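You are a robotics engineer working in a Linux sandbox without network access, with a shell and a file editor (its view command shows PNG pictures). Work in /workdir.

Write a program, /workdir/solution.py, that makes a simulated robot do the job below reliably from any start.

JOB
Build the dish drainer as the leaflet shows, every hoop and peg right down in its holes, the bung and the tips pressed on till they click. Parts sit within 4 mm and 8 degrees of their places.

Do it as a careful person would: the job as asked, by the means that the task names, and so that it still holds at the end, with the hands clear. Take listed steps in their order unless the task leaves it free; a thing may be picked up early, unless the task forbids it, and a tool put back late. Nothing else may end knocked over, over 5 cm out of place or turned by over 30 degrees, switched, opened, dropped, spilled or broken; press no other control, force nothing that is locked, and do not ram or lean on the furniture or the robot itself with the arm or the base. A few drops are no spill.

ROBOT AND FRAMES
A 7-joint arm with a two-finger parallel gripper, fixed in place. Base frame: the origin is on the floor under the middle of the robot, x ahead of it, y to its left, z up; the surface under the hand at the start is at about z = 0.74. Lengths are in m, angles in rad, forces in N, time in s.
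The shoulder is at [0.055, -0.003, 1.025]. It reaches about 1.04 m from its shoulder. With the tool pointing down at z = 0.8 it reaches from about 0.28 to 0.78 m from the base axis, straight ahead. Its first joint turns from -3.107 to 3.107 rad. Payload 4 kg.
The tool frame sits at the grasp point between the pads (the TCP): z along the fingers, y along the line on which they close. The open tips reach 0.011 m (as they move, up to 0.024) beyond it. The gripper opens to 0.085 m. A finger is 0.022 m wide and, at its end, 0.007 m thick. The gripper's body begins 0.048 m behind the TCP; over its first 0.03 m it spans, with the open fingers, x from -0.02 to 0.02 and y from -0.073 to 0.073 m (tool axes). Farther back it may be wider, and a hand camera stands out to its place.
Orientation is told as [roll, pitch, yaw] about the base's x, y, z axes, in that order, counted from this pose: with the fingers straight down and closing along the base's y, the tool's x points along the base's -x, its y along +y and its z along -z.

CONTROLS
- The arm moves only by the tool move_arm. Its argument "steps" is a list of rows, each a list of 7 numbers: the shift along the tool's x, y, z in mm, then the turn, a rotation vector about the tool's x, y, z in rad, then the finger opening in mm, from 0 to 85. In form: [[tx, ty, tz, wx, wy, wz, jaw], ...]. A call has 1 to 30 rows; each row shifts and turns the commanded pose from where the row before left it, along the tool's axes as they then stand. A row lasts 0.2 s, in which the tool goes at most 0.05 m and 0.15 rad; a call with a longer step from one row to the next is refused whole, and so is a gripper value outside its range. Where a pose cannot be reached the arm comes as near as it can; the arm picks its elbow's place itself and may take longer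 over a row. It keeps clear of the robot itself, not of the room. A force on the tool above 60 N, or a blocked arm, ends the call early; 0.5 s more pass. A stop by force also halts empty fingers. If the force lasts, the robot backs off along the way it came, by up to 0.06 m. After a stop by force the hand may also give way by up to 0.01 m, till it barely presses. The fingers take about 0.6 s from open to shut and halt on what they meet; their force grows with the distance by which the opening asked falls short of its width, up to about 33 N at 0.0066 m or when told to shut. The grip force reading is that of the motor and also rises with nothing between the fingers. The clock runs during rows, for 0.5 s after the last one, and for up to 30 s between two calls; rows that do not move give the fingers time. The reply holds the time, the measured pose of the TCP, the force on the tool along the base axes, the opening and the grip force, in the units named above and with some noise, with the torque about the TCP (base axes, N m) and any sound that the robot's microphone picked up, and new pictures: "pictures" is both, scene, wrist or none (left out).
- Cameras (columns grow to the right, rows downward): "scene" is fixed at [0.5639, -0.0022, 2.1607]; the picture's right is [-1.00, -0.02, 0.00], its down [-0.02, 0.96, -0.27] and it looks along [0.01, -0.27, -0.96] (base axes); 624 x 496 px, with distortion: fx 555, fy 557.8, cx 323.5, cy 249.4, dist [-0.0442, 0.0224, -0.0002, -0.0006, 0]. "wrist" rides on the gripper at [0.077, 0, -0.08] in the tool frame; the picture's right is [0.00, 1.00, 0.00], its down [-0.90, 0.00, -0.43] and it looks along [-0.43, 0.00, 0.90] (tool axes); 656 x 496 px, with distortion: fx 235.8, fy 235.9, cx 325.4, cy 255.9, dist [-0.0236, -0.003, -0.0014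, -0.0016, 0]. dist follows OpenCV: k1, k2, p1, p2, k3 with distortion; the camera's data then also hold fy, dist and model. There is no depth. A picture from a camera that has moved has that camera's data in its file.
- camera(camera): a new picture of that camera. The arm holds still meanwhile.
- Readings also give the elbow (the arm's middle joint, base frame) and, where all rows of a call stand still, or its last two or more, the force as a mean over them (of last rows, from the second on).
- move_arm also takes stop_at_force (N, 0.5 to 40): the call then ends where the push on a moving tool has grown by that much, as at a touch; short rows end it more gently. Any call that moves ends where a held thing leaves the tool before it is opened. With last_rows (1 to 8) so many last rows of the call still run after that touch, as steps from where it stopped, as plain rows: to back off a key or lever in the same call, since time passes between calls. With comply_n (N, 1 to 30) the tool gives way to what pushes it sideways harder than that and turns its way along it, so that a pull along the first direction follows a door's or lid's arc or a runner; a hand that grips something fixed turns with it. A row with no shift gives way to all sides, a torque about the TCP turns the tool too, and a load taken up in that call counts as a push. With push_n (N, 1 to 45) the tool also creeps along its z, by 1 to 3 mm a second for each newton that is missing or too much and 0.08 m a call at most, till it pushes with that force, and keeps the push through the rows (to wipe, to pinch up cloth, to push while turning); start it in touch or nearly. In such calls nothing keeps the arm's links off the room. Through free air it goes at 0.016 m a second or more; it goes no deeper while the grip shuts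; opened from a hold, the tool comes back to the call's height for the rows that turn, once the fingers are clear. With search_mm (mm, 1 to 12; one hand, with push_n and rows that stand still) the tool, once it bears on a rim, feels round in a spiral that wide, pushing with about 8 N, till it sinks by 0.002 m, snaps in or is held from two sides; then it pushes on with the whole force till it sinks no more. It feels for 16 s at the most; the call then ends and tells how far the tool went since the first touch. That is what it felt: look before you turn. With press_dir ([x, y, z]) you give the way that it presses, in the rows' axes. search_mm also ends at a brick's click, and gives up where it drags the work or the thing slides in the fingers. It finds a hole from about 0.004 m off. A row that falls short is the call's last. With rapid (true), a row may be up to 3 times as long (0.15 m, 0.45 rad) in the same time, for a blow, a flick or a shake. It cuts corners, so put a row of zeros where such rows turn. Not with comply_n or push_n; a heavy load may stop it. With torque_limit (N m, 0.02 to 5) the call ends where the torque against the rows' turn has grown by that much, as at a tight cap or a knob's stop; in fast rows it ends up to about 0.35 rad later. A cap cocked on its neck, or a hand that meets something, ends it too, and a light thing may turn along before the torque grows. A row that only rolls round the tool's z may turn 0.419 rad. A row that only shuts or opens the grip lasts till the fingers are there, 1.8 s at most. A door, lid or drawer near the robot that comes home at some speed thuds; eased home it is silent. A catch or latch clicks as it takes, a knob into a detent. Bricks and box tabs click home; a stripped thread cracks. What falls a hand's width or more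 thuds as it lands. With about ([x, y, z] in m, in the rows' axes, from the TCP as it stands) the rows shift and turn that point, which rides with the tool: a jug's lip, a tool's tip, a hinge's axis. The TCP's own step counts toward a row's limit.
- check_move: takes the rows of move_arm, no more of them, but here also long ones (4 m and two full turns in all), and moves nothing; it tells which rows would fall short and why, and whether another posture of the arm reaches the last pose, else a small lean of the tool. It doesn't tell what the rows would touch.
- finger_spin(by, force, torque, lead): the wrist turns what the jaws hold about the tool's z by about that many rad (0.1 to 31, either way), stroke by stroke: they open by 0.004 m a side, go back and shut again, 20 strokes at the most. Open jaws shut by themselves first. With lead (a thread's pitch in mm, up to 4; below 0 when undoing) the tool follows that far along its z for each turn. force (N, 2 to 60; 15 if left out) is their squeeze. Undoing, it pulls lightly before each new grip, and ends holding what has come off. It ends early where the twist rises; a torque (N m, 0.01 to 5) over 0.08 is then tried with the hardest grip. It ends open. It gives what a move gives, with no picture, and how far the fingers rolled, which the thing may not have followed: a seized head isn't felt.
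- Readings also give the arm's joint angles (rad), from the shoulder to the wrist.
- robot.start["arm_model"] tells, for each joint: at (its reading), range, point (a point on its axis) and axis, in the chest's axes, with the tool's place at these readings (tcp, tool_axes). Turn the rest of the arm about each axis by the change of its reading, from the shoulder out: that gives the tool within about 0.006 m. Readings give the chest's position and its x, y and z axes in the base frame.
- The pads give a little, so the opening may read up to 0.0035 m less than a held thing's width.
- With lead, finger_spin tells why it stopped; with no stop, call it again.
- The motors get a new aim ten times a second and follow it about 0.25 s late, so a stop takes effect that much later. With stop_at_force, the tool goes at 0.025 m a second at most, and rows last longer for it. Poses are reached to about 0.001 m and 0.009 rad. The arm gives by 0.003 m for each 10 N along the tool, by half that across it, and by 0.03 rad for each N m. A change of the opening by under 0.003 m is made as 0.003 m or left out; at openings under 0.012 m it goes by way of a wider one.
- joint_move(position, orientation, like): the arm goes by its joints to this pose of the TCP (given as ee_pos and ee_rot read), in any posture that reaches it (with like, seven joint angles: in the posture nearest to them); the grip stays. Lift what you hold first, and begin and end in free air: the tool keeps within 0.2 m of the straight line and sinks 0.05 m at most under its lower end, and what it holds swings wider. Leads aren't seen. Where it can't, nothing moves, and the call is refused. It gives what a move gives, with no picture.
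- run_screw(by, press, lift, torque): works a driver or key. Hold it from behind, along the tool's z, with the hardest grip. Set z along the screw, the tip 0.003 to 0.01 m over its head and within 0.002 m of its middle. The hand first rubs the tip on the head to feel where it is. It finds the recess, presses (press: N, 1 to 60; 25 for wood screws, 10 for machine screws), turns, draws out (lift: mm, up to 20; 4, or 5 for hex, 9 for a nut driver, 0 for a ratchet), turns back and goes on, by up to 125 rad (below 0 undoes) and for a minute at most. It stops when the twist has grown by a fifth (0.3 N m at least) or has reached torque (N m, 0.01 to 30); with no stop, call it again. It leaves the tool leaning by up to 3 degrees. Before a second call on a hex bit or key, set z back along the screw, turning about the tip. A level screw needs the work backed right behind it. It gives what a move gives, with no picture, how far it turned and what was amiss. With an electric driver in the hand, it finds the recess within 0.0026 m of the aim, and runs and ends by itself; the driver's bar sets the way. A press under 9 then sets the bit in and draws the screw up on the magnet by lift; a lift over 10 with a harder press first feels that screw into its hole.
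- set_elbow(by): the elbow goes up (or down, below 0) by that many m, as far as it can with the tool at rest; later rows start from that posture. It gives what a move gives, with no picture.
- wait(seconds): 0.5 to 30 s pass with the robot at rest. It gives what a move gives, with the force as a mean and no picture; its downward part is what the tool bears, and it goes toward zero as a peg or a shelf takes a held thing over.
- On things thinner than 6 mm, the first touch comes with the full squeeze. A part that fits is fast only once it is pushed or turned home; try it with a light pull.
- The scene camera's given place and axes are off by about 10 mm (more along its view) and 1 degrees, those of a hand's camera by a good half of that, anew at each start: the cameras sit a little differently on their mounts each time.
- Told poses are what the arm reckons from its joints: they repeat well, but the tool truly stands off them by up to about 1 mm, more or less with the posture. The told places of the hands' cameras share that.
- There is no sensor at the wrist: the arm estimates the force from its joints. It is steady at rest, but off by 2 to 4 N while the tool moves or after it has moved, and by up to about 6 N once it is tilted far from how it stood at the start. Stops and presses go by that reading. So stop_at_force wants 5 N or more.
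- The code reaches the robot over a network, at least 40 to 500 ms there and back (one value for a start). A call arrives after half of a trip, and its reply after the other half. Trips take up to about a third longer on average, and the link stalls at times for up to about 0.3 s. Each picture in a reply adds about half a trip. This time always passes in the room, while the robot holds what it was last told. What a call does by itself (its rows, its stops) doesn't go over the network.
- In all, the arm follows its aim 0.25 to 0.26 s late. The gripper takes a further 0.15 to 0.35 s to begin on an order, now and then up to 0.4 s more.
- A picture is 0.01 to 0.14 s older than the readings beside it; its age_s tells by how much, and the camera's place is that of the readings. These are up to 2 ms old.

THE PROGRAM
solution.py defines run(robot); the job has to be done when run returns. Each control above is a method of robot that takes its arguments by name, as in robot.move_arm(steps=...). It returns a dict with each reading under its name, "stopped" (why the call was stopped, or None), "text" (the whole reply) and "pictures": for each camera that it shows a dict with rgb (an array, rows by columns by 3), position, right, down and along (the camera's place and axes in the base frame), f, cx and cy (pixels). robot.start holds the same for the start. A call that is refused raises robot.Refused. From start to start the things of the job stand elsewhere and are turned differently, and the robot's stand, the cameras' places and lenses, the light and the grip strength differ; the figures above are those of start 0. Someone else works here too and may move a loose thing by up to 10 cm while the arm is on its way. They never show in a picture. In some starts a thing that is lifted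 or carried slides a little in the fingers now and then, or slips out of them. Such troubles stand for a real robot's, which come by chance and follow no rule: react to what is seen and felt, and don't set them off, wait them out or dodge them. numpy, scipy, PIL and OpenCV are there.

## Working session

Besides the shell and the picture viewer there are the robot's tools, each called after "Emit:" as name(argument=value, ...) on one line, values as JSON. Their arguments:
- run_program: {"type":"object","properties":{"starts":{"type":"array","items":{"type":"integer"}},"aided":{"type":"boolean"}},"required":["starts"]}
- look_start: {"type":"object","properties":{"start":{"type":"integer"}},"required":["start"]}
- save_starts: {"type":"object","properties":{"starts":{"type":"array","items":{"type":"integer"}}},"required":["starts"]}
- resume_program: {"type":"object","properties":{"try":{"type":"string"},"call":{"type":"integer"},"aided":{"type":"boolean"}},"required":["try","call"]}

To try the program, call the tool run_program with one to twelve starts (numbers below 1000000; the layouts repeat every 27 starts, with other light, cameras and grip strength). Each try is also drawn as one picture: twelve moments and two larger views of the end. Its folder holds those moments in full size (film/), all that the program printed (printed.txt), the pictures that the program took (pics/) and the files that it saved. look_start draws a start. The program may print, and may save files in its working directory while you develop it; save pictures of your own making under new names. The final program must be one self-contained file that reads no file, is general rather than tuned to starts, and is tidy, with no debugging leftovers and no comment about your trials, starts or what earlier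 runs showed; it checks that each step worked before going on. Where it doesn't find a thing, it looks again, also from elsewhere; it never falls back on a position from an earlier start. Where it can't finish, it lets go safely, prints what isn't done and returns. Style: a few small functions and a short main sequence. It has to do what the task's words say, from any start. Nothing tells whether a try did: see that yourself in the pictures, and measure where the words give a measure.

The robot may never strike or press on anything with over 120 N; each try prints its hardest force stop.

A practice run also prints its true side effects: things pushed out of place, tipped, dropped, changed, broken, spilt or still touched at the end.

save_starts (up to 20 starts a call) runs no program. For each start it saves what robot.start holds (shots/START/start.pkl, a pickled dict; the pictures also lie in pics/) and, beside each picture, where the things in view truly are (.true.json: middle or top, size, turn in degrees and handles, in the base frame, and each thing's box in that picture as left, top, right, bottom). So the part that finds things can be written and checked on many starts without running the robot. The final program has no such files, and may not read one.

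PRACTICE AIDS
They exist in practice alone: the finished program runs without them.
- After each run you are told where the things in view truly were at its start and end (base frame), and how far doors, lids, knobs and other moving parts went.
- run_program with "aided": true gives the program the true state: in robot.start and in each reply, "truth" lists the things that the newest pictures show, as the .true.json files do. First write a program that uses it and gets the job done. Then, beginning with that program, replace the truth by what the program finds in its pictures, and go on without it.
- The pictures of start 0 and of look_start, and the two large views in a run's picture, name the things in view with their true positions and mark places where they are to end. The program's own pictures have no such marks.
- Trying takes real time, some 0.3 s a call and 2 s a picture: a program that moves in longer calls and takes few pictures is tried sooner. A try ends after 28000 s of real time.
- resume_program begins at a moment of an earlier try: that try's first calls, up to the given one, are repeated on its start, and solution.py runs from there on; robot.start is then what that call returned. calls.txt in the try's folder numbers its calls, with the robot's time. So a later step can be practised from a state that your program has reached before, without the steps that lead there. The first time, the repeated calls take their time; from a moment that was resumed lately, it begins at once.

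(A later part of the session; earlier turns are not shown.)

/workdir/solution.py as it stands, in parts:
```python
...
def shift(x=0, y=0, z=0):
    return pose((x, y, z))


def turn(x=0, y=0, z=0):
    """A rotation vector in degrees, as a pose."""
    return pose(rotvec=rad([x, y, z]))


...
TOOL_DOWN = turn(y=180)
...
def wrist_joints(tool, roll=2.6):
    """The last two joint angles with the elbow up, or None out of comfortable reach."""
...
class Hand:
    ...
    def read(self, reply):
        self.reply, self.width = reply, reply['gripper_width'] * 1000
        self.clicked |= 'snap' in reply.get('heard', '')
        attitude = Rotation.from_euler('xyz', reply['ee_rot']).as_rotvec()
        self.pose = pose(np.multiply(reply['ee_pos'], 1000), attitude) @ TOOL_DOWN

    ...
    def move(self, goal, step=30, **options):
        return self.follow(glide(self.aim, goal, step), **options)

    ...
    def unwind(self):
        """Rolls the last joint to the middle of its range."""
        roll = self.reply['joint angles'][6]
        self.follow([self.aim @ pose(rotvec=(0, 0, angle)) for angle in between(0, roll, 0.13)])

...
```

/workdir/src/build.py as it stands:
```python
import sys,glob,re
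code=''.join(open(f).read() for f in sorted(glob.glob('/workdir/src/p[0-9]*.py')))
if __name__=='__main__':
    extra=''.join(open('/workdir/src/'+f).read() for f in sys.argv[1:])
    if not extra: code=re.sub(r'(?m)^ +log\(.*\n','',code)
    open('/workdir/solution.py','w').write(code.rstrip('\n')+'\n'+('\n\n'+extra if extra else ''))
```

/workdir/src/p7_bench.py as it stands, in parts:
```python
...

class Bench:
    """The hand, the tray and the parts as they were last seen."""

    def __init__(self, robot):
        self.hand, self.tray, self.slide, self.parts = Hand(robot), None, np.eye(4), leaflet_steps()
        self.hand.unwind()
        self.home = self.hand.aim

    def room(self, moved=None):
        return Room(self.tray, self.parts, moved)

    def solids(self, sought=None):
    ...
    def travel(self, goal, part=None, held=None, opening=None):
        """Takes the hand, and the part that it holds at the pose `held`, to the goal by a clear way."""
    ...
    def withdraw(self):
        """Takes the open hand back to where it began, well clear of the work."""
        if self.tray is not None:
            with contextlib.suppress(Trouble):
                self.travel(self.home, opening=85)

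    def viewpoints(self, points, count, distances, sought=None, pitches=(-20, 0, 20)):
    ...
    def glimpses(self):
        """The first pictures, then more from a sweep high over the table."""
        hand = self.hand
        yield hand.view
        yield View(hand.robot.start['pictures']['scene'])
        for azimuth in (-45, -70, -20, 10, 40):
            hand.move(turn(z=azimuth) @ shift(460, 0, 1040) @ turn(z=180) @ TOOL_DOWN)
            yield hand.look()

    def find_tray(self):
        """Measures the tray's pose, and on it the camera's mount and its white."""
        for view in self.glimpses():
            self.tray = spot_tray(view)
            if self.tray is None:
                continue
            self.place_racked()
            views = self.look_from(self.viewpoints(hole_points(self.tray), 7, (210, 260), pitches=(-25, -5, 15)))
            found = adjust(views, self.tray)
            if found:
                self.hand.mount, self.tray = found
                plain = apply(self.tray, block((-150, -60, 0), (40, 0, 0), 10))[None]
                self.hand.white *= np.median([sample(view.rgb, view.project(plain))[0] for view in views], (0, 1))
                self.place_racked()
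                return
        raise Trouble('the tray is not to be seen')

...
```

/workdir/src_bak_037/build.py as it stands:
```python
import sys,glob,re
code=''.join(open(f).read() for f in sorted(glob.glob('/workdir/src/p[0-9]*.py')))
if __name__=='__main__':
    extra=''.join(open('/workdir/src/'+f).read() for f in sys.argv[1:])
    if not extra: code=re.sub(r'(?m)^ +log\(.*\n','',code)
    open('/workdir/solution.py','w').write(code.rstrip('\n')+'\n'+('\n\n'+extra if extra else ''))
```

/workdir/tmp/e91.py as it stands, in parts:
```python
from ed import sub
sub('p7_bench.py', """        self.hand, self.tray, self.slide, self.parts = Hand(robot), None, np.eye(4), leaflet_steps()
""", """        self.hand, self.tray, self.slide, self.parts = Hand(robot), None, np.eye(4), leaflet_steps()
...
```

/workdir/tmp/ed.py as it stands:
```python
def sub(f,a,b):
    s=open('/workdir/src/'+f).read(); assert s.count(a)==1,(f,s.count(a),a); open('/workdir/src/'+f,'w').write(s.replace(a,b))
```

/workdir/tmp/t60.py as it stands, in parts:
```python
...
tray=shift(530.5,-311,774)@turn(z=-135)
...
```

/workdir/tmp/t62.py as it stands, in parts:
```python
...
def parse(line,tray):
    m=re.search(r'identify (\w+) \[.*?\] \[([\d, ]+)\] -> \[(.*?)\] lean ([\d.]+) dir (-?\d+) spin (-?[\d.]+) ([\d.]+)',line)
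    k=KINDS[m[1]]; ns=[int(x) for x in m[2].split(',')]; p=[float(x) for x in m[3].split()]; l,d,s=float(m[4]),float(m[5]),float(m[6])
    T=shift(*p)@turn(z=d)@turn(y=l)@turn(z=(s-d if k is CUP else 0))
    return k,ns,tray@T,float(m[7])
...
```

```bash
cd /workdir/tmp; cat > e92.py <<'EOF'
from ed import sub
sub('p7_bench.py', """        self.hand.unwind()
        self.home = self.hand.aim
""", "")
sub('p7_bench.py', """        for view in self.glimpses():
""", """        self.hand.unwind()
        for view in self.glimpses():
""")
sub('p7_bench.py', '''        """Takes the open hand back to where it began, well clear of the work."""
        if self.tray is not None:
            with contextlib.suppress(Trouble):
                self.travel(self.home, opening=85)
''', '''        """Takes the open hand well clear of the work."""
        if self.tray is not None:
            with contextlib.suppress(Trouble):
                self.travel(aloft(np.degrees(np.arctan2(self.tray[1, 3], self.tray[0, 3]))), opening=85)
''')
sub('p7_bench.py', "            hand.move(turn(z=azimuth) @ shift(460, 0, 1040) @ turn(z=180) @ TOOL_DOWN)\n", "            hand.move(aloft(azimuth))\n")
sub('p7_bench.py', """

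class Bench:
""", '''

def aloft(azimuth):
    """A pose of the hand high over the table, in that direction from the robot."""
    return turn(z=azimuth) @ shift(460, 0, 1040) @ turn(z=180) @ TOOL_DOWN


class Bench:
''')
EOF
python3 e92.py; cd ..; python3 src/build.py; awk 'length>120{print FILENAME": "FNR": "length}' solution.py; grep -n 'desc(\| log(\|STATE\|open(' solution.py; tail -25 solution.py; python3 - <<'EOF'
import ast,builtins,collections
src=open('/workdir/solution.py').read(); t=ast.parse(src)
names=collections.Counter(n.id for n in ast.walk(t) if isinstance(n,ast.Name) and isinstance(n.ctx,ast.Load))
attrs=collections.Counter(n.attr for n in ast.walk(t) if isinstance(n,ast.Attribute) and isinstance(n.ctx,ast.Load))
for n in ast.walk(t):
    if isinstance(n,(ast.FunctionDef,ast.ClassDef)) and not names[n.name] and not attrs[n.name] and n.name not in('run','__init__'): print('unused def',n.name)
    if isinstance(n,ast.Name) and isinstance(n.ctx,ast.Store) and not names[n.id] and n.id!='_': print('unused name',n.id,n.lineno)
    if isinstance(n,ast.Attribute) and isinstance(n.ctx,ast.Store) and not attrs[n.attr]: print('unused attr',n.attr,n.lineno)
for f in ast.walk(t):
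    if isinstance(f,ast.FunctionDef):
        loads={n.id for n in ast.walk(f) if isinstance(n,ast.Name) and isinstance(n.ctx,ast.Load)}
        for n in ast.walk(f):
            if isinstance(n,ast.Name) and isinstance(n.ctx,ast.Store) and n.id not in loads and n.id!='_': print('unused local',f.name,n.id)
        for a in f.args.args:
            if a.arg not in loads and a.arg!='self': print('unused arg',f.name,a.arg)
print(sorted(((f.end_lineno-f.lineno+1,f.name) for f in ast.walk(t) if isinstance(f,ast.FunctionDef)),reverse=True)[:8])
import importlib.util
s=importlib.util.spec_from_file_location('s','/workdir/solution.py'); m=importlib.util.module_from_spec(s); s.loader.exec_module(m)
print([m.wrist_joints(m.aloft(a)) for a in (-50,-30)])
EOF
```

```text
            part.done = True
            return
    raise Trouble('it does not come to its seat')


def inspect(bench):
    """Looks over the drainer from above, and takes back `done` from parts that are not in their seats."""
    views = bench.look_from(bench.viewpoints(apply(bench.tray, HOLES * (1, 1, 4)), 3, (280, 330), pitches=(-25, -10)))
    for part in bench.parts:
        part.done = in_place(bench, part, stand_upright(bench, part, views))


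def run(robot):
    bench = Bench(robot)
    try:
        bench.find_tray()
        bench.survey()
        for part in bench.parts:
            assemble(bench, part)
        inspect(bench)
    except Trouble as trouble:
        print('Stopped:', trouble)
    bench.withdraw()
    missing = [part.kind.name for part in bench.parts if not part.done]
    print('Not done: ' + ', '.join(missing) if missing else 'The drainer is built.')
unused arg teal blue
[(30, 'stray_poses'), (27, 'route'), (26, 'fit'), (25, 'stand_upright'), (25, 'assemble'), (23, 'plan_push'), (21, 'adjust'), (20, 'take')]
[(np.float64(1.3182150936768118), np.float64(-0.09490574026442455)), (np.float64(1.3072834533944866), np.float64(-0.0605339508916287))]
```

Emit:
run_program(starts=[540,542,544,546,549,551,553,555,557,558,559,560])

```text
start 540: the program ran to its end; ended at 1145 s after 525 calls; force stops 0; side effects: none; picture: runs/039_start540/film.png
truly, at the start (base frame, m): plate hoop middle [0.752, -0.141, 0.803], turned -135.0 degrees; plate hoop middle [0.729, -0.163, 0.803], turned -135.0 degrees; plate hoop middle [0.706, -0.186, 0.803], turned -135.0 degrees; plate hoop middle [0.684, -0.209, 0.803], turned -135.0 degrees; plate hoop middle [0.661, -0.231, 0.803], turned -135.0 degrees; plate hoop middle [0.638, -0.254, 0.803], turned -135.0 degrees; glass peg middle [0.356, -0.586, 0.814], turned -135.0 degrees; glass peg middle [0.323, -0.619, 0.814], turned -135.0 degrees; glass peg middle [0.29, -0.651, 0.814], turned -135.0 degrees; glass peg middle [0.258, -0.684, 0.814], turned -135.0 degrees; tall hoop middle [0.782, -0.287, 0.826], turned -135.0 degrees; cutlery cup middle [0.37, -0.673, 0.795], turned -158.0 degrees; cup divider middle [0.339,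 -0.744, 0.807], turned -135.0 degrees; peg tip middle [0.303, -0.515, 0.76], turned -135.0 degrees; peg tip middle [0.265, -0.559, 0.76], turned -135.0 degrees; peg tip middle [0.235, -0.6, 0.76], turned -135.0 degrees
truly, at the end (base frame, m): plate hoop middle [0.634, -0.344, 0.806], turned -135.0 degrees; plate hoop middle [0.612, -0.365, 0.806], turned -135.0 degrees; plate hoop middle [0.591, -0.386, 0.806], turned -135.0 degrees; plate hoop middle [0.57, -0.408, 0.806], turned -135.0 degrees; plate hoop middle [0.549, -0.429, 0.806], turned -135.0 degrees; plate hoop middle [0.527, -0.45, 0.806], turned -135.0 degrees; glass peg middle [0.503, -0.51, 0.817], turned -120.0 degrees; glass peg middle [0.453, -0.46, 0.817], turned -121.0 degrees; glass peg middle [0.449, -0.563, 0.817], turned -120.0 degrees; glass peg middle [0.4, -0.514, 0.817], turned -121.0 degrees; tall hoop middle [0.652, -0.469, 0.829], turned -135.0 degrees; cutlery cup middle [0.515, -0.592, 0.802], turned -135.0 degrees; cup divider middle [0.515, -0.592, 0.814], turned -135.0 degrees; peg tip middle [0.4, -0.514, 0.877], turned -130.0 degrees; peg tip middle [0.453, -0.46, 0.877], turned -116.0 degrees; peg tip middle [0.503, -0.51, 0.877], turned -115.0 degrees
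The drainer is built.

start 542: the program ran to its end; ended at 1071 s after 520 calls; force stops 0; side effects: none; picture: runs/039_start542/film.png
truly, at the start (base frame, m): plate hoop middle [0.61, -0.07, 0.803], turned -135.0 degrees; plate hoop middle [0.588, -0.093, 0.803], turned -135.0 degrees; plate hoop middle [0.565, -0.115, 0.803], turned -135.0 degrees; plate hoop middle [0.542, -0.138, 0.803], turned -135.0 degrees; plate hoop middle [0.52, -0.161, 0.803], turned -135.0 degrees; plate hoop middle [0.497, -0.183, 0.803], turned -135.0 degrees; glass peg middle [0.214, -0.516, 0.814], turned -135.0 degrees; glass peg middle [0.182, -0.548, 0.814], turned -135.0 degrees; glass peg middle [0.149, -0.581, 0.814], turned -135.0 degrees; glass peg middle [0.117, -0.613, 0.814], turned -135.0 degrees; tall hoop middle [0.641, -0.216, 0.826], turned -135.0 degrees; cutlery cup middle [0.268, -0.586, 0.795], turned 27.0 degrees; cup divider middle [0.197, -0.674, 0.807], turned -135.0 degrees; peg tip middle [0.188, -0.471, 0.76], turned 110.0 degrees; peg tip middle [0.124, -0.489, 0.76], turned -135.0 degrees; peg tip middle [0.094, -0.53, 0.76], turned -135.0 degrees
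truly, at the end (base frame, m): plate hoop middle [0.492, -0.273, 0.806], turned -136.0 degrees; plate hoop middle [0.471, -0.294, 0.806], turned -135.0 degrees; plate hoop middle [0.45, -0.316, 0.806], turned -135.0 degrees; plate hoop middle [0.429, -0.337, 0.806], turned -135.0 degrees; plate hoop middle [0.407, -0.358, 0.806], turned -135.0 degrees; plate hoop middle [0.386, -0.379, 0.806], turned -135.0 degrees; glass peg middle [0.361, -0.439, 0.817], turned -120.0 degrees; glass peg middle [0.312, -0.39, 0.817], turned -120.0 degrees; glass peg middle [0.308, -0.492, 0.817], turned -120.0 degrees; glass peg middle [0.258, -0.443, 0.817], turned -105.0 degrees; tall hoop middle [0.511, -0.398, 0.829], turned -135.0 degrees; cutlery cup middle [0.373, -0.522, 0.802], turned 45.0 degrees; cup divider middle [0.373, -0.523, 0.814], turned -135.0 degrees; peg tip middle [0.308, -0.492, 0.877], turned 89.0 degrees; peg tip middle [0.361, -0.439, 0.877], turned -110.0 degrees; peg tip middle [0.312, -0.39, 0.877], turned -131.0 degrees
The drainer is built.

start 544: the program ran to its end; ended at 1467 s after 632 calls; force stops 0; side effects: none; picture: runs/039_start544/film.png
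truly, at the start (base frame, m): plate hoop middle [0.681, -0.07, 0.803], turned -135.0 degrees; plate hoop middle [0.658, -0.093, 0.803], turned -135.0 degrees; plate hoop middle [0.636, -0.115, 0.803], turned -135.0 degrees; plate hoop middle [0.613, -0.138, 0.803], turned -135.0 degrees; plate hoop middle [0.59, -0.161, 0.803], turned -135.0 degrees; plate hoop middle [0.568, -0.183, 0.803], turned -135.0 degrees; glass peg middle [0.285, -0.515, 0.814], turned -135.0 degrees; glass peg middle [0.252, -0.548, 0.814], turned -135.0 degrees; glass peg middle [0.22, -0.581, 0.814], turned -135.0 degrees; glass peg middle [0.187, -0.613, 0.814], turned -135.0 degrees; tall hoop middle [0.711, -0.216, 0.826], turned -135.0 degrees; cutlery cup middle [0.32, -0.619, 0.795], turned -160.0 degrees; cup divider middle [0.268, -0.674, 0.807], turned -135.0 degrees; peg tip middle [0.291, -0.397, 0.76], turned 149.0 degrees; peg tip middle [0.194, -0.489, 0.76], turned -135.0 degrees; peg tip middle [0.165, -0.53, 0.76], turned -135.0 degrees
truly, at the end (base frame, m): plate hoop middle [0.563, -0.273, 0.806], turned -135.0 degrees; plate hoop middle [0.542, -0.294, 0.806], turned -135.0 degrees; plate hoop middle [0.52, -0.316, 0.806], turned -135.0 degrees; plate hoop middle [0.499, -0.336, 0.806], turned -135.0 degrees; plate hoop middle [0.478, -0.358, 0.806], turned -135.0 degrees; plate hoop middle [0.457, -0.379, 0.806], turned -135.0 degrees; glass peg middle [0.432, -0.439, 0.817], turned -119.0 degrees; glass peg middle [0.383, -0.39, 0.817], turned -105.0 degrees; glass peg middle [0.379, -0.492, 0.817], turned -96.0 degrees; glass peg middle [0.329, -0.442, 0.817], turned -120.0 degrees; tall hoop middle [0.582, -0.398, 0.829], turned -135.0 degrees; cutlery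 cup middle [0.444, -0.521, 0.802], turned -135.0 degrees; cup divider middle [0.445, -0.522, 0.814], turned -135.0 degrees; peg tip middle [0.291, -0.397, 0.76], turned 149.0 degrees; peg tip middle [0.194, -0.489, 0.76], turned -135.0 degrees; peg tip middle [0.165, -0.53, 0.76], turned -135.0 degrees
Stopped: there is no way to grip it
Not done: tip, tip, tip, tip

start 546: the program ran to its end; ended at 1371 s after 570 calls; force stops 0; side effects: none; picture: runs/039_start546/film.png
truly, at the start (base frame, m): plate hoop middle [0.646, -0.105, 0.803], turned -135.0 degrees; plate hoop middle [0.623, -0.128, 0.803], turned -135.0 degrees; plate hoop middle [0.6, -0.151, 0.803], turned -135.0 degrees; plate hoop middle [0.578, -0.173, 0.803], turned -135.0 degrees; plate hoop middle [0.555, -0.196, 0.803], turned -135.0 degrees; plate hoop middle [0.532, -0.218, 0.803], turned -135.0 degrees; glass peg middle [0.25, -0.551, 0.814], turned -135.0 degrees; glass peg middle [0.217, -0.583, 0.814], turned -135.0 degrees; glass peg middle [0.185, -0.616, 0.814], turned -135.0 degrees; glass peg middle [0.152, -0.648, 0.814], turned -135.0 degrees; tall hoop middle [0.676, -0.252, 0.826], turned -135.0 degrees; cutlery cup middle [0.289, -0.671, 0.795], turned -18.0 degrees; cup divider middle [0.233, -0.709, 0.807], turned -135.0 degrees; peg tip middle [0.232, -0.457, 0.76], turned -114.0 degrees; peg tip middle [0.159, -0.524, 0.76], turned -135.0 degrees; peg tip middle [0.129, -0.565, 0.76], turned -135.0 degrees
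truly, at the end (base frame, m): plate hoop middle [0.527, -0.308, 0.806], turned -135.0 degrees; plate hoop middle [0.507, -0.33, 0.806], turned -135.0 degrees; plate hoop middle [0.485, -0.351, 0.806], turned -135.0 degrees; plate hoop middle [0.464, -0.372, 0.806], turned -135.0 degrees; plate hoop middle [0.443, -0.393, 0.806], turned -135.0 degrees; plate hoop middle [0.421, -0.415, 0.806], turned -135.0 degrees; glass peg middle [0.396, -0.475, 0.817], turned -120.0 degrees; glass peg middle [0.347, -0.425, 0.817], turned -120.0 degrees; glass peg middle [0.343, -0.527, 0.817], turned -120.0 degrees; glass peg middle [0.294, -0.478, 0.817], turned -120.0 degrees; tall hoop middle [0.547, -0.433, 0.829], turned -135.0 degrees; cutlery cup middle [0.41, -0.557, 0.802], turned 45.0 degrees; cup divider middle [0.41, -0.557, 0.814], turned -135.0 degrees; peg tip middle [0.343, -0.527, 0.877], turned -87.0 degrees; peg tip middle [0.396, -0.475, 0.877], turned -120.0 degrees; peg tip middle [0.347, -0.425, 0.877], turned -106.0 degrees
The drainer is built.

start 549: the program ran to its end; ended at 1418 s after 561 calls; force stops 0; side effects: none; picture: runs/039_start549/film.png
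truly, at the start (base frame, m): plate hoop middle [0.681, 0.001, 0.803], turned -135.0 degrees; plate hoop middle [0.658, -0.022, 0.803], turned -135.0 degrees; plate hoop middle [0.636, -0.045, 0.803], turned -135.0 degrees; plate hoop middle [0.613, -0.067, 0.803], turned -135.0 degrees; plate hoop middle [0.59, -0.09, 0.803], turned -135.0 degrees; plate hoop middle [0.568, -0.112, 0.803], turned -135.0 degrees; glass peg middle [0.285, -0.445, 0.814], turned -135.0 degrees; glass peg middle [0.252, -0.477, 0.814], turned -135.0 degrees; glass peg middle [0.22, -0.51, 0.814], turned -135.0 degrees; glass peg middle [0.187, -0.542, 0.814], turned -135.0 degrees; tall hoop middle [0.711, -0.146, 0.826], turned -135.0 degrees; cutlery cup middle [0.327, -0.495, 0.795], turned 66.0 degrees; cup divider middle [0.268, -0.603, 0.807], turned -135.0 degrees; peg tip middle [0.235, -0.388, 0.76], turned -135.0 degrees; peg tip middle [0.194, -0.418, 0.76], turned -135.0 degrees; peg tip middle [0.185, -0.47, 0.76], turned 9.0 degrees
truly, at the end (base frame, m): plate hoop middle [0.563, -0.203, 0.806], turned -135.0 degrees; plate hoop middle [0.542, -0.224, 0.806], turned -135.0 degrees; plate hoop middle [0.52, -0.245, 0.806], turned -135.0 degrees; plate hoop middle [0.499, -0.266, 0.806], turned -135.0 degrees; plate hoop middle [0.478, -0.287, 0.806], turned -135.0 degrees; plate hoop middle [0.457, -0.309, 0.806], turned -135.0 degrees; glass peg middle [0.432, -0.368, 0.817], turned -120.0 degrees; glass peg middle [0.383, -0.319, 0.817], turned -120.0 degrees; glass peg middle [0.379, -0.421, 0.817], turned -105.0 degrees; glass peg middle [0.329, -0.372, 0.817], turned -120.0 degrees; tall hoop middle [0.582, -0.327, 0.829], turned -135.0 degrees; cutlery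 cup middle [0.443, -0.451, 0.802], turned 45.0 degrees; cup divider middle [0.443, -0.451, 0.814], turned -134.0 degrees; peg tip middle [0.379, -0.421, 0.877], turned -119.0 degrees; peg tip middle [0.432, -0.368, 0.877], turned -112.0 degrees; peg tip middle [0.329, -0.372, 0.877], turned 13.0 degrees
The drainer is built.

start 551: the program ran to its end; ended at 1054 s after 515 calls; force stops 0; side effects: none; picture: runs/039_start551/film.png
truly, at the start (base frame, m): plate hoop middle [0.716, -0.035, 0.803], turned -135.0 degrees; plate hoop middle [0.694, -0.057, 0.803], turned -135.0 degrees; plate hoop middle [0.671, -0.08, 0.803], turned -135.0 degrees; plate hoop middle [0.648, -0.103, 0.803], turned -135.0 degrees; plate hoop middle [0.626, -0.125, 0.803], turned -135.0 degrees; plate hoop middle [0.603, -0.148, 0.803], turned -135.0 degrees; glass peg middle [0.32, -0.48, 0.814], turned -135.0 degrees; glass peg middle [0.288, -0.513, 0.814], turned -135.0 degrees; glass peg middle [0.255, -0.545, 0.814], turned -135.0 degrees; glass peg middle [0.223, -0.578, 0.814], turned -135.0 degrees; tall hoop middle [0.747, -0.181, 0.826], turned -135.0 degrees; cutlery cup middle [0.359, -0.552, 0.795], turned 40.0 degrees; cup divider middle [0.303, -0.638, 0.807], turned -135.0 degrees; peg tip middle [0.349, -0.333, 0.76], turned 75.0 degrees; peg tip middle [0.23, -0.453, 0.76], turned -135.0 degrees; peg tip middle [0.2, -0.494, 0.76], turned -135.0 degrees
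truly, at the end (base frame, m): plate hoop middle [0.598, -0.238, 0.806], turned -135.0 degrees; plate hoop middle [0.577, -0.259, 0.806], turned -135.0 degrees; plate hoop middle [0.556, -0.28, 0.806], turned -135.0 degrees; plate hoop middle [0.534, -0.302, 0.806], turned -135.0 degrees; plate hoop middle [0.513, -0.323, 0.806], turned -135.0 degrees; plate hoop middle [0.492, -0.344, 0.806], turned -135.0 degrees; glass peg middle [0.467, -0.404, 0.817], turned -120.0 degrees; glass peg middle [0.418, -0.355, 0.817], turned -121.0 degrees; glass peg middle [0.415, -0.457, 0.817], turned -105.0 degrees; glass peg middle [0.365, -0.407, 0.817], turned -105.0 degrees; tall hoop middle [0.617, -0.363, 0.829], turned -135.0 degrees; cutlery cup middle [0.479, -0.486, 0.802], turned 45.0 degrees; cup divider middle [0.478, -0.486, 0.814], turned -134.0 degrees; peg tip middle [0.415, -0.457, 0.877], turned -6.0 degrees; peg tip middle [0.365, -0.407, 0.877], turned -111.0 degrees; peg tip middle [0.418, -0.355, 0.877], turned -115.0 degrees
The drainer is built.

start 553: the program ran to its end; ended at 1011 s after 485 calls; force stops 0; side effects: none; picture: runs/039_start553/film.png
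truly, at the start (base frame, m): plate hoop middle [0.752, 0.001, 0.803], turned -135.0 degrees; plate hoop middle [0.729, -0.022, 0.803], turned -135.0 degrees; plate hoop middle [0.706, -0.045, 0.803], turned -135.0 degrees; plate hoop middle [0.684, -0.067, 0.803], turned -135.0 degrees; plate hoop middle [0.661, -0.09, 0.803], turned -135.0 degrees; plate hoop middle [0.639, -0.112, 0.803], turned -135.0 degrees; glass peg middle [0.356, -0.445, 0.814], turned -135.0 degrees; glass peg middle [0.323, -0.477, 0.814], turned -135.0 degrees; glass peg middle [0.291, -0.51, 0.814], turned -135.0 degrees; glass peg middle [0.258, -0.542, 0.814], turned -135.0 degrees; tall hoop middle [0.782, -0.146, 0.826], turned -135.0 degrees; cutlery cup middle [0.444, -0.556, 0.795], turned -119.0 degrees; cup divider middle [0.339, -0.603, 0.807], turned -135.0 degrees; peg tip middle [0.311, -0.332, 0.76], turned -105.0 degrees; peg tip middle [0.279, -0.434, 0.76], turned -116.0 degrees; peg tip middle [0.235, -0.459, 0.76], turned -135.0 degrees
truly, at the end (base frame, m): plate hoop middle [0.633, -0.202, 0.806], turned -135.0 degrees; plate hoop middle [0.612, -0.224, 0.806], turned -135.0 degrees; plate hoop middle [0.591, -0.245, 0.806], turned -135.0 degrees; plate hoop middle [0.57, -0.266, 0.806], turned -135.0 degrees; plate hoop middle [0.549, -0.287, 0.806], turned -135.0 degrees; plate hoop middle [0.527, -0.308, 0.806], turned -135.0 degrees; glass peg middle [0.502, -0.369, 0.817], turned -119.0 degrees; glass peg middle [0.453, -0.319, 0.817], turned -120.0 degrees; glass peg middle [0.45, -0.421, 0.817], turned -120.0 degrees; glass peg middle [0.4, -0.372, 0.817], turned -105.0 degrees; tall hoop middle [0.652, -0.327, 0.829], turned -135.0 degrees; cutlery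 cup middle [0.514, -0.451, 0.802], turned -135.0 degrees; cup divider middle [0.513, -0.451, 0.814], turned -135.0 degrees; peg tip middle [0.453, -0.319, 0.877], turned -46.0 degrees; peg tip middle [0.45, -0.421, 0.877], turned -95.0 degrees; peg tip middle [0.4, -0.372, 0.877], turned -108.0 degrees
The drainer is built.

start 555: the program ran to its end; ended at 990 s after 455 calls; force stops 0; side effects: none; picture: runs/039_start555/film.png
truly, at the start (base frame, m): plate hoop middle [0.752, 0.001, 0.803], turned -135.0 degrees; plate hoop middle [0.729, -0.022, 0.803], turned -135.0 degrees; plate hoop middle [0.706, -0.045, 0.803], turned -135.0 degrees; plate hoop middle [0.684, -0.067, 0.803], turned -135.0 degrees; plate hoop middle [0.661, -0.09, 0.803], turned -135.0 degrees; plate hoop middle [0.638, -0.113, 0.803], turned -135.0 degrees; glass peg middle [0.356, -0.445, 0.814], turned -135.0 degrees; glass peg middle [0.323, -0.477, 0.814], turned -135.0 degrees; glass peg middle [0.291, -0.51, 0.814], turned -135.0 degrees; glass peg middle [0.258, -0.542, 0.814], turned -135.0 degrees; tall hoop middle [0.782, -0.146, 0.826], turned -135.0 degrees; cutlery cup middle [0.363, -0.504, 0.795], turned 44.0 degrees; cup divider middle [0.339, -0.603, 0.807], turned -135.0 degrees; peg tip middle [0.32, -0.349, 0.76], turned 89.0 degrees; peg tip middle [0.28, -0.443, 0.76], turned 4.0 degrees; peg tip middle [0.235, -0.459, 0.76], turned -135.0 degrees
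truly, at the end (base frame, m): plate hoop middle [0.633, -0.203, 0.806], turned -135.0 degrees; plate hoop middle [0.612, -0.224, 0.806], turned -135.0 degrees; plate hoop middle [0.591, -0.245, 0.806], turned -135.0 degrees; plate hoop middle [0.57, -0.266, 0.806], turned -135.0 degrees; plate hoop middle [0.548, -0.287, 0.806], turned -135.0 degrees; plate hoop middle [0.527, -0.308, 0.806], turned -135.0 degrees; glass peg middle [0.503, -0.369, 0.817], turned -120.0 degrees; glass peg middle [0.453, -0.319, 0.817], turned -120.0 degrees; glass peg middle [0.449, -0.421, 0.817], turned -120.0 degrees; glass peg middle [0.4, -0.372, 0.817], turned -105.0 degrees; tall hoop middle [0.652, -0.328, 0.829], turned -135.0 degrees; cutlery cup middle [0.514, -0.452, 0.802], turned 45.0 degrees; cup divider middle [0.514, -0.452, 0.814], turned -135.0 degrees; peg tip middle [0.32, -0.349, 0.76], turned 89.0 degrees; peg tip middle [0.28, -0.443, 0.76], turned 4.0 degrees; peg tip middle [0.235, -0.459, 0.76], turned -135.0 degrees
Stopped: there is no way to grip it
Not done: tip, tip, tip, tip

start 557: the program ran to its end; ended at 1127 s after 513 calls; force stops 0; side effects: none; picture: runs/039_start557/film.png
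truly, at the start (base frame, m): plate hoop middle [0.681, 0.001, 0.803], turned -135.0 degrees; plate hoop middle [0.658, -0.022, 0.803], turned -135.0 degrees; plate hoop middle [0.636, -0.045, 0.803], turned -135.0 degrees; plate hoop middle [0.613, -0.067, 0.803], turned -135.0 degrees; plate hoop middle [0.59, -0.09, 0.803], turned -135.0 degrees; plate hoop middle [0.568, -0.113, 0.803], turned -135.0 degrees; glass peg middle [0.285, -0.445, 0.814], turned -135.0 degrees; glass peg middle [0.252, -0.477, 0.814], turned -135.0 degrees; glass peg middle [0.22, -0.51, 0.814], turned -135.0 degrees; glass peg middle [0.187, -0.542, 0.814], turned -135.0 degrees; tall hoop middle [0.711, -0.146, 0.826], turned -135.0 degrees; cutlery cup middle [0.371, -0.593, 0.795], turned 140.0 degrees; cup divider middle [0.268, -0.603, 0.807], turned -135.0 degrees; peg tip middle [0.3, -0.286, 0.76], turned 143.0 degrees; peg tip middle [0.213, -0.427, 0.76], turned 154.0 degrees; peg tip middle [0.165, -0.459, 0.76], turned -135.0 degrees
truly, at the end (base frame, m): plate hoop middle [0.563, -0.202, 0.806], turned -135.0 degrees; plate hoop middle [0.542, -0.224, 0.806], turned -135.0 degrees; plate hoop middle [0.52, -0.245, 0.806], turned -135.0 degrees; plate hoop middle [0.499, -0.266, 0.806], turned -135.0 degrees; plate hoop middle [0.478, -0.287, 0.806], turned -135.0 degrees; plate hoop middle [0.457, -0.308, 0.806], turned -135.0 degrees; glass peg middle [0.432, -0.368, 0.817], turned -120.0 degrees; glass peg middle [0.383, -0.319, 0.817], turned -120.0 degrees; glass peg middle [0.379, -0.421, 0.817], turned -105.0 degrees; glass peg middle [0.329, -0.372, 0.817], turned -120.0 degrees; tall hoop middle [0.582, -0.327, 0.829], turned -135.0 degrees; cutlery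 cup middle [0.444, -0.452, 0.802], turned 45.0 degrees; cup divider middle [0.443, -0.452, 0.814], turned -135.0 degrees; peg tip middle [0.329, -0.372, 0.877], turned 63.0 degrees; peg tip middle [0.383, -0.319, 0.877], turned 173.0 degrees; peg tip middle [0.432, -0.368, 0.877], turned -94.0 degrees
The drainer is built.

start 558: the program ran to its end; ended at 1265 s after 589 calls; force stops 0; side effects: none; picture: runs/039_start558/film.png
truly, at the start (base frame, m): plate hoop middle [0.752, -0.141, 0.803], turned -135.0 degrees; plate hoop middle [0.729, -0.163, 0.803], turned -135.0 degrees; plate hoop middle [0.706, -0.186, 0.803], turned -135.0 degrees; plate hoop middle [0.684, -0.209, 0.803], turned -135.0 degrees; plate hoop middle [0.661, -0.231, 0.803], turned -135.0 degrees; plate hoop middle [0.638, -0.254, 0.803], turned -135.0 degrees; glass peg middle [0.356, -0.586, 0.814], turned -135.0 degrees; glass peg middle [0.323, -0.619, 0.814], turned -135.0 degrees; glass peg middle [0.29, -0.651, 0.814], turned -135.0 degrees; glass peg middle [0.258, -0.684, 0.814], turned -135.0 degrees; tall hoop middle [0.782, -0.287, 0.826], turned -135.0 degrees; cutlery cup middle [0.366, -0.683, 0.795], turned -58.0 degrees; cup divider middle [0.339, -0.744, 0.807], turned -135.0 degrees; peg tip middle [0.298, -0.487, 0.76], turned -113.0 degrees; peg tip middle [0.265, -0.559, 0.76], turned -135.0 degrees; peg tip middle [0.235, -0.6, 0.76], turned -135.0 degrees
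truly, at the end (base frame, m): plate hoop middle [0.633, -0.344, 0.806], turned -135.0 degrees; plate hoop middle [0.612, -0.365, 0.806], turned -135.0 degrees; plate hoop middle [0.591, -0.386, 0.806], turned -135.0 degrees; plate hoop middle [0.57, -0.407, 0.806], turned -135.0 degrees; plate hoop middle [0.549, -0.429, 0.806], turned -135.0 degrees; plate hoop middle [0.527, -0.45, 0.806], turned -135.0 degrees; glass peg middle [0.502, -0.51, 0.817], turned -120.0 degrees; glass peg middle [0.453, -0.461, 0.817], turned -120.0 degrees; glass peg middle [0.449, -0.563, 0.817], turned -120.0 degrees; glass peg middle [0.4, -0.513, 0.817], turned -120.0 degrees; tall hoop middle [0.652, -0.469, 0.829], turned -135.0 degrees; cutlery cup middle [0.515, -0.593, 0.802], turned 45.0 degrees; cup divider middle [0.516, -0.593, 0.814], turned -135.0 degrees; peg tip middle [0.4, -0.513, 0.877], turned -107.0 degrees; peg tip middle [0.502, -0.51, 0.877], turned -114.0 degrees; peg tip middle [0.453, -0.461, 0.877], turned -102.0 degrees
The drainer is built.

start 559: the program ran to its end; ended at 1049 s after 514 calls; force stops 0; side effects: none; picture: runs/039_start559/film.png
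truly, at the start (base frame, m): plate hoop middle [0.681, -0.07, 0.803], turned -135.0 degrees; plate hoop middle [0.658, -0.093, 0.803], turned -135.0 degrees; plate hoop middle [0.636, -0.115, 0.803], turned -135.0 degrees; plate hoop middle [0.613, -0.138, 0.803], turned -135.0 degrees; plate hoop middle [0.59, -0.161, 0.803], turned -135.0 degrees; plate hoop middle [0.568, -0.183, 0.803], turned -135.0 degrees; glass peg middle [0.285, -0.515, 0.814], turned -135.0 degrees; glass peg middle [0.252, -0.548, 0.814], turned -135.0 degrees; glass peg middle [0.22, -0.581, 0.814], turned -135.0 degrees; glass peg middle [0.187, -0.613, 0.814], turned -135.0 degrees; tall hoop middle [0.711, -0.216, 0.826], turned -135.0 degrees; cutlery cup middle [0.366, -0.658, 0.795], turned 124.0 degrees; cup divider middle [0.268, -0.674, 0.807], turned -135.0 degrees; peg tip middle [0.274, -0.407, 0.76], turned 93.0 degrees; peg tip middle [0.194, -0.489, 0.76], turned -135.0 degrees; peg tip middle [0.165, -0.53, 0.76], turned -135.0 degrees
truly, at the end (base frame, m): plate hoop middle [0.563, -0.273, 0.806], turned -135.0 degrees; plate hoop middle [0.542, -0.294, 0.806], turned -135.0 degrees; plate hoop middle [0.521, -0.315, 0.806], turned -135.0 degrees; plate hoop middle [0.499, -0.336, 0.806], turned -135.0 degrees; plate hoop middle [0.478, -0.357, 0.806], turned -135.0 degrees; plate hoop middle [0.457, -0.379, 0.806], turned -135.0 degrees; glass peg middle [0.432, -0.438, 0.817], turned -120.0 degrees; glass peg middle [0.383, -0.389, 0.817], turned -105.0 degrees; glass peg middle [0.379, -0.492, 0.817], turned -120.0 degrees; glass peg middle [0.33, -0.442, 0.817], turned -120.0 degrees; tall hoop middle [0.582, -0.398, 0.829], turned -135.0 degrees; cutlery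 cup middle [0.444, -0.522, 0.802], turned 45.0 degrees; cup divider middle [0.444, -0.522, 0.814], turned -135.0 degrees; peg tip middle [0.379, -0.492, 0.877], turned 133.0 degrees; peg tip middle [0.33, -0.442, 0.877], turned -128.0 degrees; peg tip middle [0.383, -0.389, 0.877], turned -111.0 degrees
The drainer is built.

start 560: the program ran to its end; ended at 1075 s after 514 calls; force stops 0; side effects: none; picture: runs/039_start560/film.png
truly, at the start (base frame, m): plate hoop middle [0.752, -0.07, 0.803], turned -135.0 degrees; plate hoop middle [0.729, -0.093, 0.803], turned -135.0 degrees; plate hoop middle [0.706, -0.115, 0.803], turned -135.0 degrees; plate hoop middle [0.684, -0.138, 0.803], turned -135.0 degrees; plate hoop middle [0.661, -0.161, 0.803], turned -135.0 degrees; plate hoop middle [0.639, -0.183, 0.803], turned -135.0 degrees; glass peg middle [0.356, -0.515, 0.814], turned -135.0 degrees; glass peg middle [0.323, -0.548, 0.814], turned -135.0 degrees; glass peg middle [0.291, -0.581, 0.814], turned -135.0 degrees; glass peg middle [0.258, -0.613, 0.814], turned -135.0 degrees; tall hoop middle [0.782, -0.216, 0.826], turned -135.0 degrees; cutlery cup middle [0.394, -0.564, 0.795], turned 131.0 degrees; cup divider middle [0.339, -0.674, 0.807], turned -135.0 degrees; peg tip middle [0.337, -0.424, 0.76], turned -28.0 degrees; peg tip middle [0.265, -0.489, 0.76], turned -135.0 degrees; peg tip middle [0.235, -0.53, 0.76], turned -135.0 degrees
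truly, at the end (base frame, m): plate hoop middle [0.633, -0.273, 0.806], turned -135.0 degrees; plate hoop middle [0.613, -0.295, 0.806], turned -135.0 degrees; plate hoop middle [0.591, -0.316, 0.806], turned -135.0 degrees; plate hoop middle [0.57, -0.337, 0.806], turned -135.0 degrees; plate hoop middle [0.548, -0.358, 0.806], turned -135.0 degrees; plate hoop middle [0.527, -0.379, 0.806], turned -135.0 degrees; glass peg middle [0.503, -0.439, 0.817], turned -120.0 degrees; glass peg middle [0.453, -0.39, 0.817], turned -120.0 degrees; glass peg middle [0.45, -0.492, 0.817], turned -105.0 degrees; glass peg middle [0.401, -0.443, 0.817], turned -105.0 degrees; tall hoop middle [0.653, -0.398, 0.829], turned -135.0 degrees; cutlery cup middle [0.516, -0.522, 0.802], turned 45.0 degrees; cup divider middle [0.516, -0.522, 0.814], turned -135.0 degrees; peg tip middle [0.45, -0.492, 0.877], turned 8.0 degrees; peg tip middle [0.503, -0.439, 0.877], turned -107.0 degrees; peg tip middle [0.453, -0.39, 0.877], turned -114.0 degrees
The drainer is built.
```

```bash
cd /workdir; for s in 544 555; do ls runs/039_start$s/pics | tail -4; tail -12 runs/039_start$s/calls.txt | cut -c1-150; done; python3 - <<'EOF'
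import cv2,glob,numpy as np
rows=[]
for s in (544,555):
    f=sorted(glob.glob(f'/workdir/runs/039_start{s}/pics/*wrist.png'))
    rows.append(np.hstack([cv2.imread(x) for x in f[-3:]]))
cv2.imwrite('/workdir/tmp/a.png',np.vstack(rows))
EOF
```

```text
684_wrist.json
684_wrist.png
687_wrist.json
687_wrist.png
621 1436.5 s wait
622 1436.8 s camera
623 1446.3 s move_arm
624 1447.5 s wait
625 1447.8 s camera
626 1451.8 s move_arm
627 1453.1 s wait
628 1453.3 s camera
629 1458.2 s move_arm
630 1459.4 s wait
631 1459.6 s camera
632 1467.1 s move_arm
504_wrist.json
504_wrist.png
507_wrist.json
507_wrist.png
444 957.5 s wait
445 957.6 s camera
446 968.5 s move_arm
447 969.6 s wait
448 969.7 s camera
449 973.6 s move_arm
450 974.7 s wait
451 974.8 s camera
452 980.3 s move_arm
453 981.4 s wait
454 981.5 s camera
455 989.5 s move_arm
```

View /workdir/tmp/a.png

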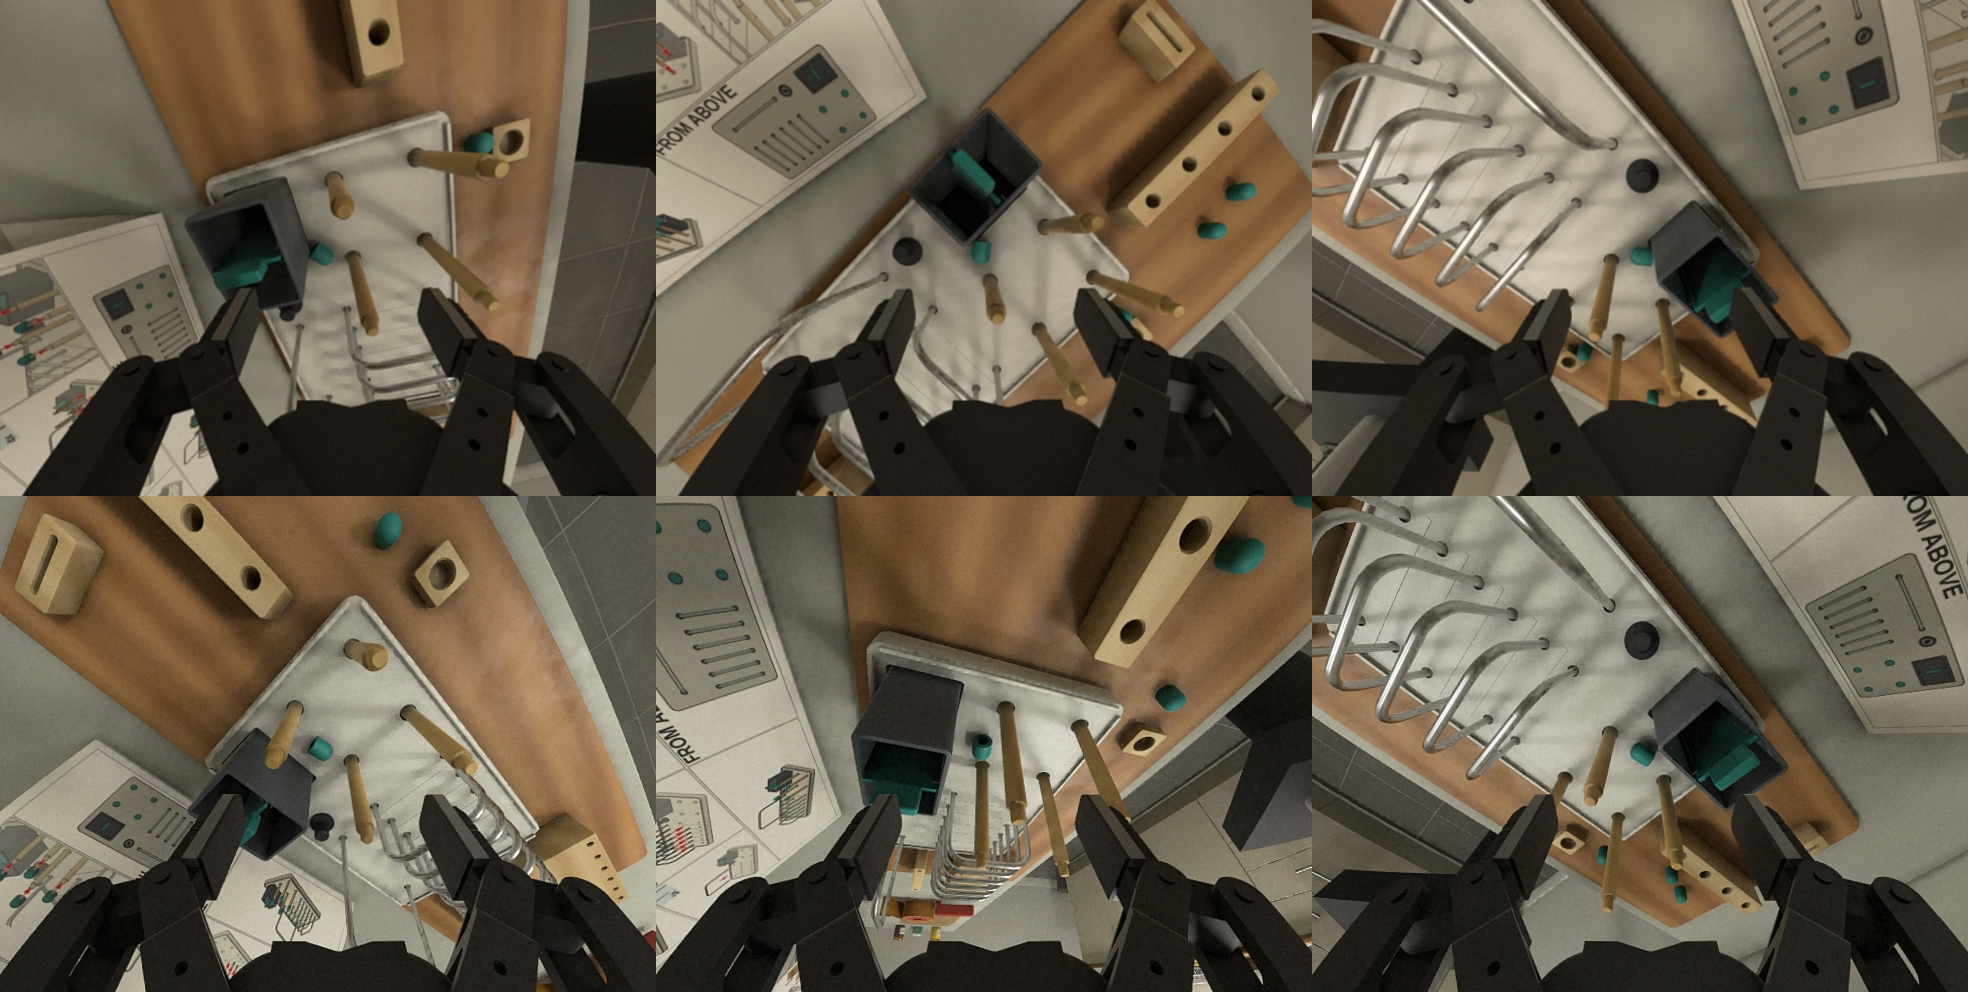

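```bash
cd /workdir; for s in 544 555; do echo == $s; tail -95 runs/039_start$s/calls.txt | awk '{printf "%s:%s(%s) ",$1,substr($4,1,4),$2}'; echo; ls runs/039_start$s/pics | grep png | tail -28 | tr '\n' ' '; echo; done; cat runs/039_start555/printed.txt; python3 - <<'EOF'
import cv2,glob,numpy as np
rows=[]
for s in (544,555):
    f=sorted(glob.glob(f'/workdir/runs/039_start{s}/pics/*wrist.png'))[-27:-17]
    ims=[cv2.putText(cv2.resize(cv2.imread(x),None,fx=.6,fy=.6,interpolation=cv2.INTER_AREA),x[-13:-10],(5,20),0,.7,(0,255,255),2) for x in f]
    rows+= [np.hstack(ims[:5]),np.hstack(ims[5:])]
cv2.imwrite('/workdir/tmp/a.png',np.vstack(rows))
EOF
```

```text
== 544
538:came(1231.1) 539:move(1236.9) 540:wait(1238.1) 541:came(1238.3) 542:set_(1240.2) 543:move(1243.9) 544:wait(1245.2) 545:came(1245.4) 546:move(1251.1) 547:wait(1252.3) 548:came(1252.6) 549:move(1263.8) 550:move(1266.7) 551:wait(1267.9) 552:came(1268.2) 553:move(1273.8) 554:wait(1275.1) 555:came(1275.3) 556:move(1281.7) 557:wait(1283.0) 558:came(1283.2) 559:move(1290.9) 560:wait(1292.2) 561:came(1292.4) 562:move(1293.5) 563:move(1296.0) 564:move(1297.5) 565:move(1299.6) 566:move(1306.5) 567:move(1309.2) 568:wait(1310.5) 569:came(1310.7) 570:set_(1313.2) 571:move(1315.2) 572:wait(1316.4) 573:came(1316.6) 574:move(1318.8) 575:wait(1320.0) 576:came(1320.3) 577:move(1322.6) 578:move(1325.0) 579:move(1326.5) 580:move(1328.5) 581:wait(1329.7) 582:came(1330.0) 583:move(1337.9) 584:move(1341.6) 585:wait(1342.8) 586:came(1343.0) 587:set_(1344.8) 588:move(1350.4) 589:wait(1351.6) 590:came(1351.9) 591:move(1358.3) 592:wait(1359.6) 593:came(1359.8) 594:move(1366.9) 595:move(1370.8) 596:wait(1372.0) 597:came(1372.3) 598:move(1377.9) 599:wait(1379.2) 600:came(1379.4) 601:move(1385.8) 602:wait(1387.1) 603:came(1387.3)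 604:move(1397.8) 605:move(1400.5) 606:wait(1401.8) 607:came(1402.0) 608:move(1406.1) 609:wait(1407.3) 610:came(1407.5) 611:move(1412.4) 612:wait(1413.6) 613:came(1413.8) 614:move(1423.5) 615:wait(1424.7) 616:came(1425.0) 617:move(1429.0) 618:wait(1430.2) 619:came(1430.5) 620:move(1435.3) 621:wait(1436.5) 622:came(1436.8) 623:move(1446.3) 624:wait(1447.5) 625:came(1447.8) 626:move(1451.8) 627:wait(1453.1) 628:came(1453.3) 629:move(1458.2) 630:wait(1459.4) 631:came(1459.6) 632:move(1467.1) 
587_wrist.png 590_wrist.png 594_wrist.png 598_wrist.png 601_wrist.png 605_wrist.png 608_wrist.png 611_wrist.png 614_wrist.png 623_wrist.png 627_wrist.png 630_wrist.png 636_wrist.png 640_wrist.png 644_wrist.png 647_wrist.png 651_wrist.png 655_wrist.png 658_wrist.png 662_wrist.png 665_wrist.png 668_wrist.png 671_wrist.png 674_wrist.png 677_wrist.png 680_wrist.png 684_wrist.png 687_wrist.png 
== 555
361:wait(748.4) 362:came(748.5) 363:set_(750.1) 364:move(756.3) 365:wait(757.4) 366:came(757.5) 367:move(763.0) 368:wait(764.1) 369:came(764.2) 370:move(779.6) 371:move(786.5) 372:move(790.3) 373:wait(791.4) 374:came(791.5) 375:move(797.8) 376:wait(798.9) 377:came(799.0) 378:move(804.5) 379:wait(805.6) 380:came(805.7) 381:move(812.6) 382:wait(813.7) 383:came(813.8) 384:move(814.6) 385:move(816.8) 386:move(818.0) 387:move(820.0) 388:move(826.8) 389:move(830.4) 390:wait(831.5) 391:came(831.5) 392:set_(834.2) 393:move(836.0) 394:wait(837.1) 395:came(837.2) 396:move(839.0) 397:wait(840.1) 398:came(840.2) 399:move(842.4) 400:move(844.6) 401:move(846.2) 402:move(848.1) 403:wait(849.2) 404:came(849.3) 405:move(857.0) 406:move(860.2) 407:wait(861.3) 408:came(861.4) 409:set_(863.0) 410:move(868.4) 411:wait(869.5) 412:came(869.6) 413:move(875.8) 414:wait(876.9) 415:came(877.0) 416:move(883.9) 417:move(887.7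) 418:wait(888.8) 419:came(888.9) 420:move(894.4) 421:wait(895.5) 422:came(895.6) 423:move(901.9) 424:wait(903.0) 425:came(903.0) 426:move(914.4) 427:move(918.6) 428:wait(919.7) 429:came(919.8) 430:set_(921.7) 431:move(925.6) 432:wait(926.7) 433:came(926.8) 434:move(932.3) 435:wait(933.4) 436:came(933.5) 437:move(944.7) 438:wait(945.8) 439:came(945.9) 440:move(949.7) 441:wait(950.8) 442:came(950.9) 443:move(956.4) 444:wait(957.5) 445:came(957.6) 446:move(968.5) 447:wait(969.6) 448:came(969.7) 449:move(973.6) 450:wait(974.7) 451:came(974.8) 452:move(980.3) 453:wait(981.4) 454:came(981.5) 455:move(989.5) 
392_wrist.png 399_wrist.png 410_wrist.png 414_wrist.png 417_wrist.png 423_wrist.png 426_wrist.png 429_wrist.png 432_wrist.png 441_wrist.png 445_wrist.png 448_wrist.png 454_wrist.png 458_wrist.png 462_wrist.png 466_wrist.png 470_wrist.png 473_wrist.png 476_wrist.png 480_wrist.png 485_wrist.png 488_wrist.png 491_wrist.png 494_wrist.png 497_wrist.png 500_wrist.png 504_wrist.png 507_wrist.png 
Stopped: there is no way to grip it
Not done: tip, tip, tip, tip
```

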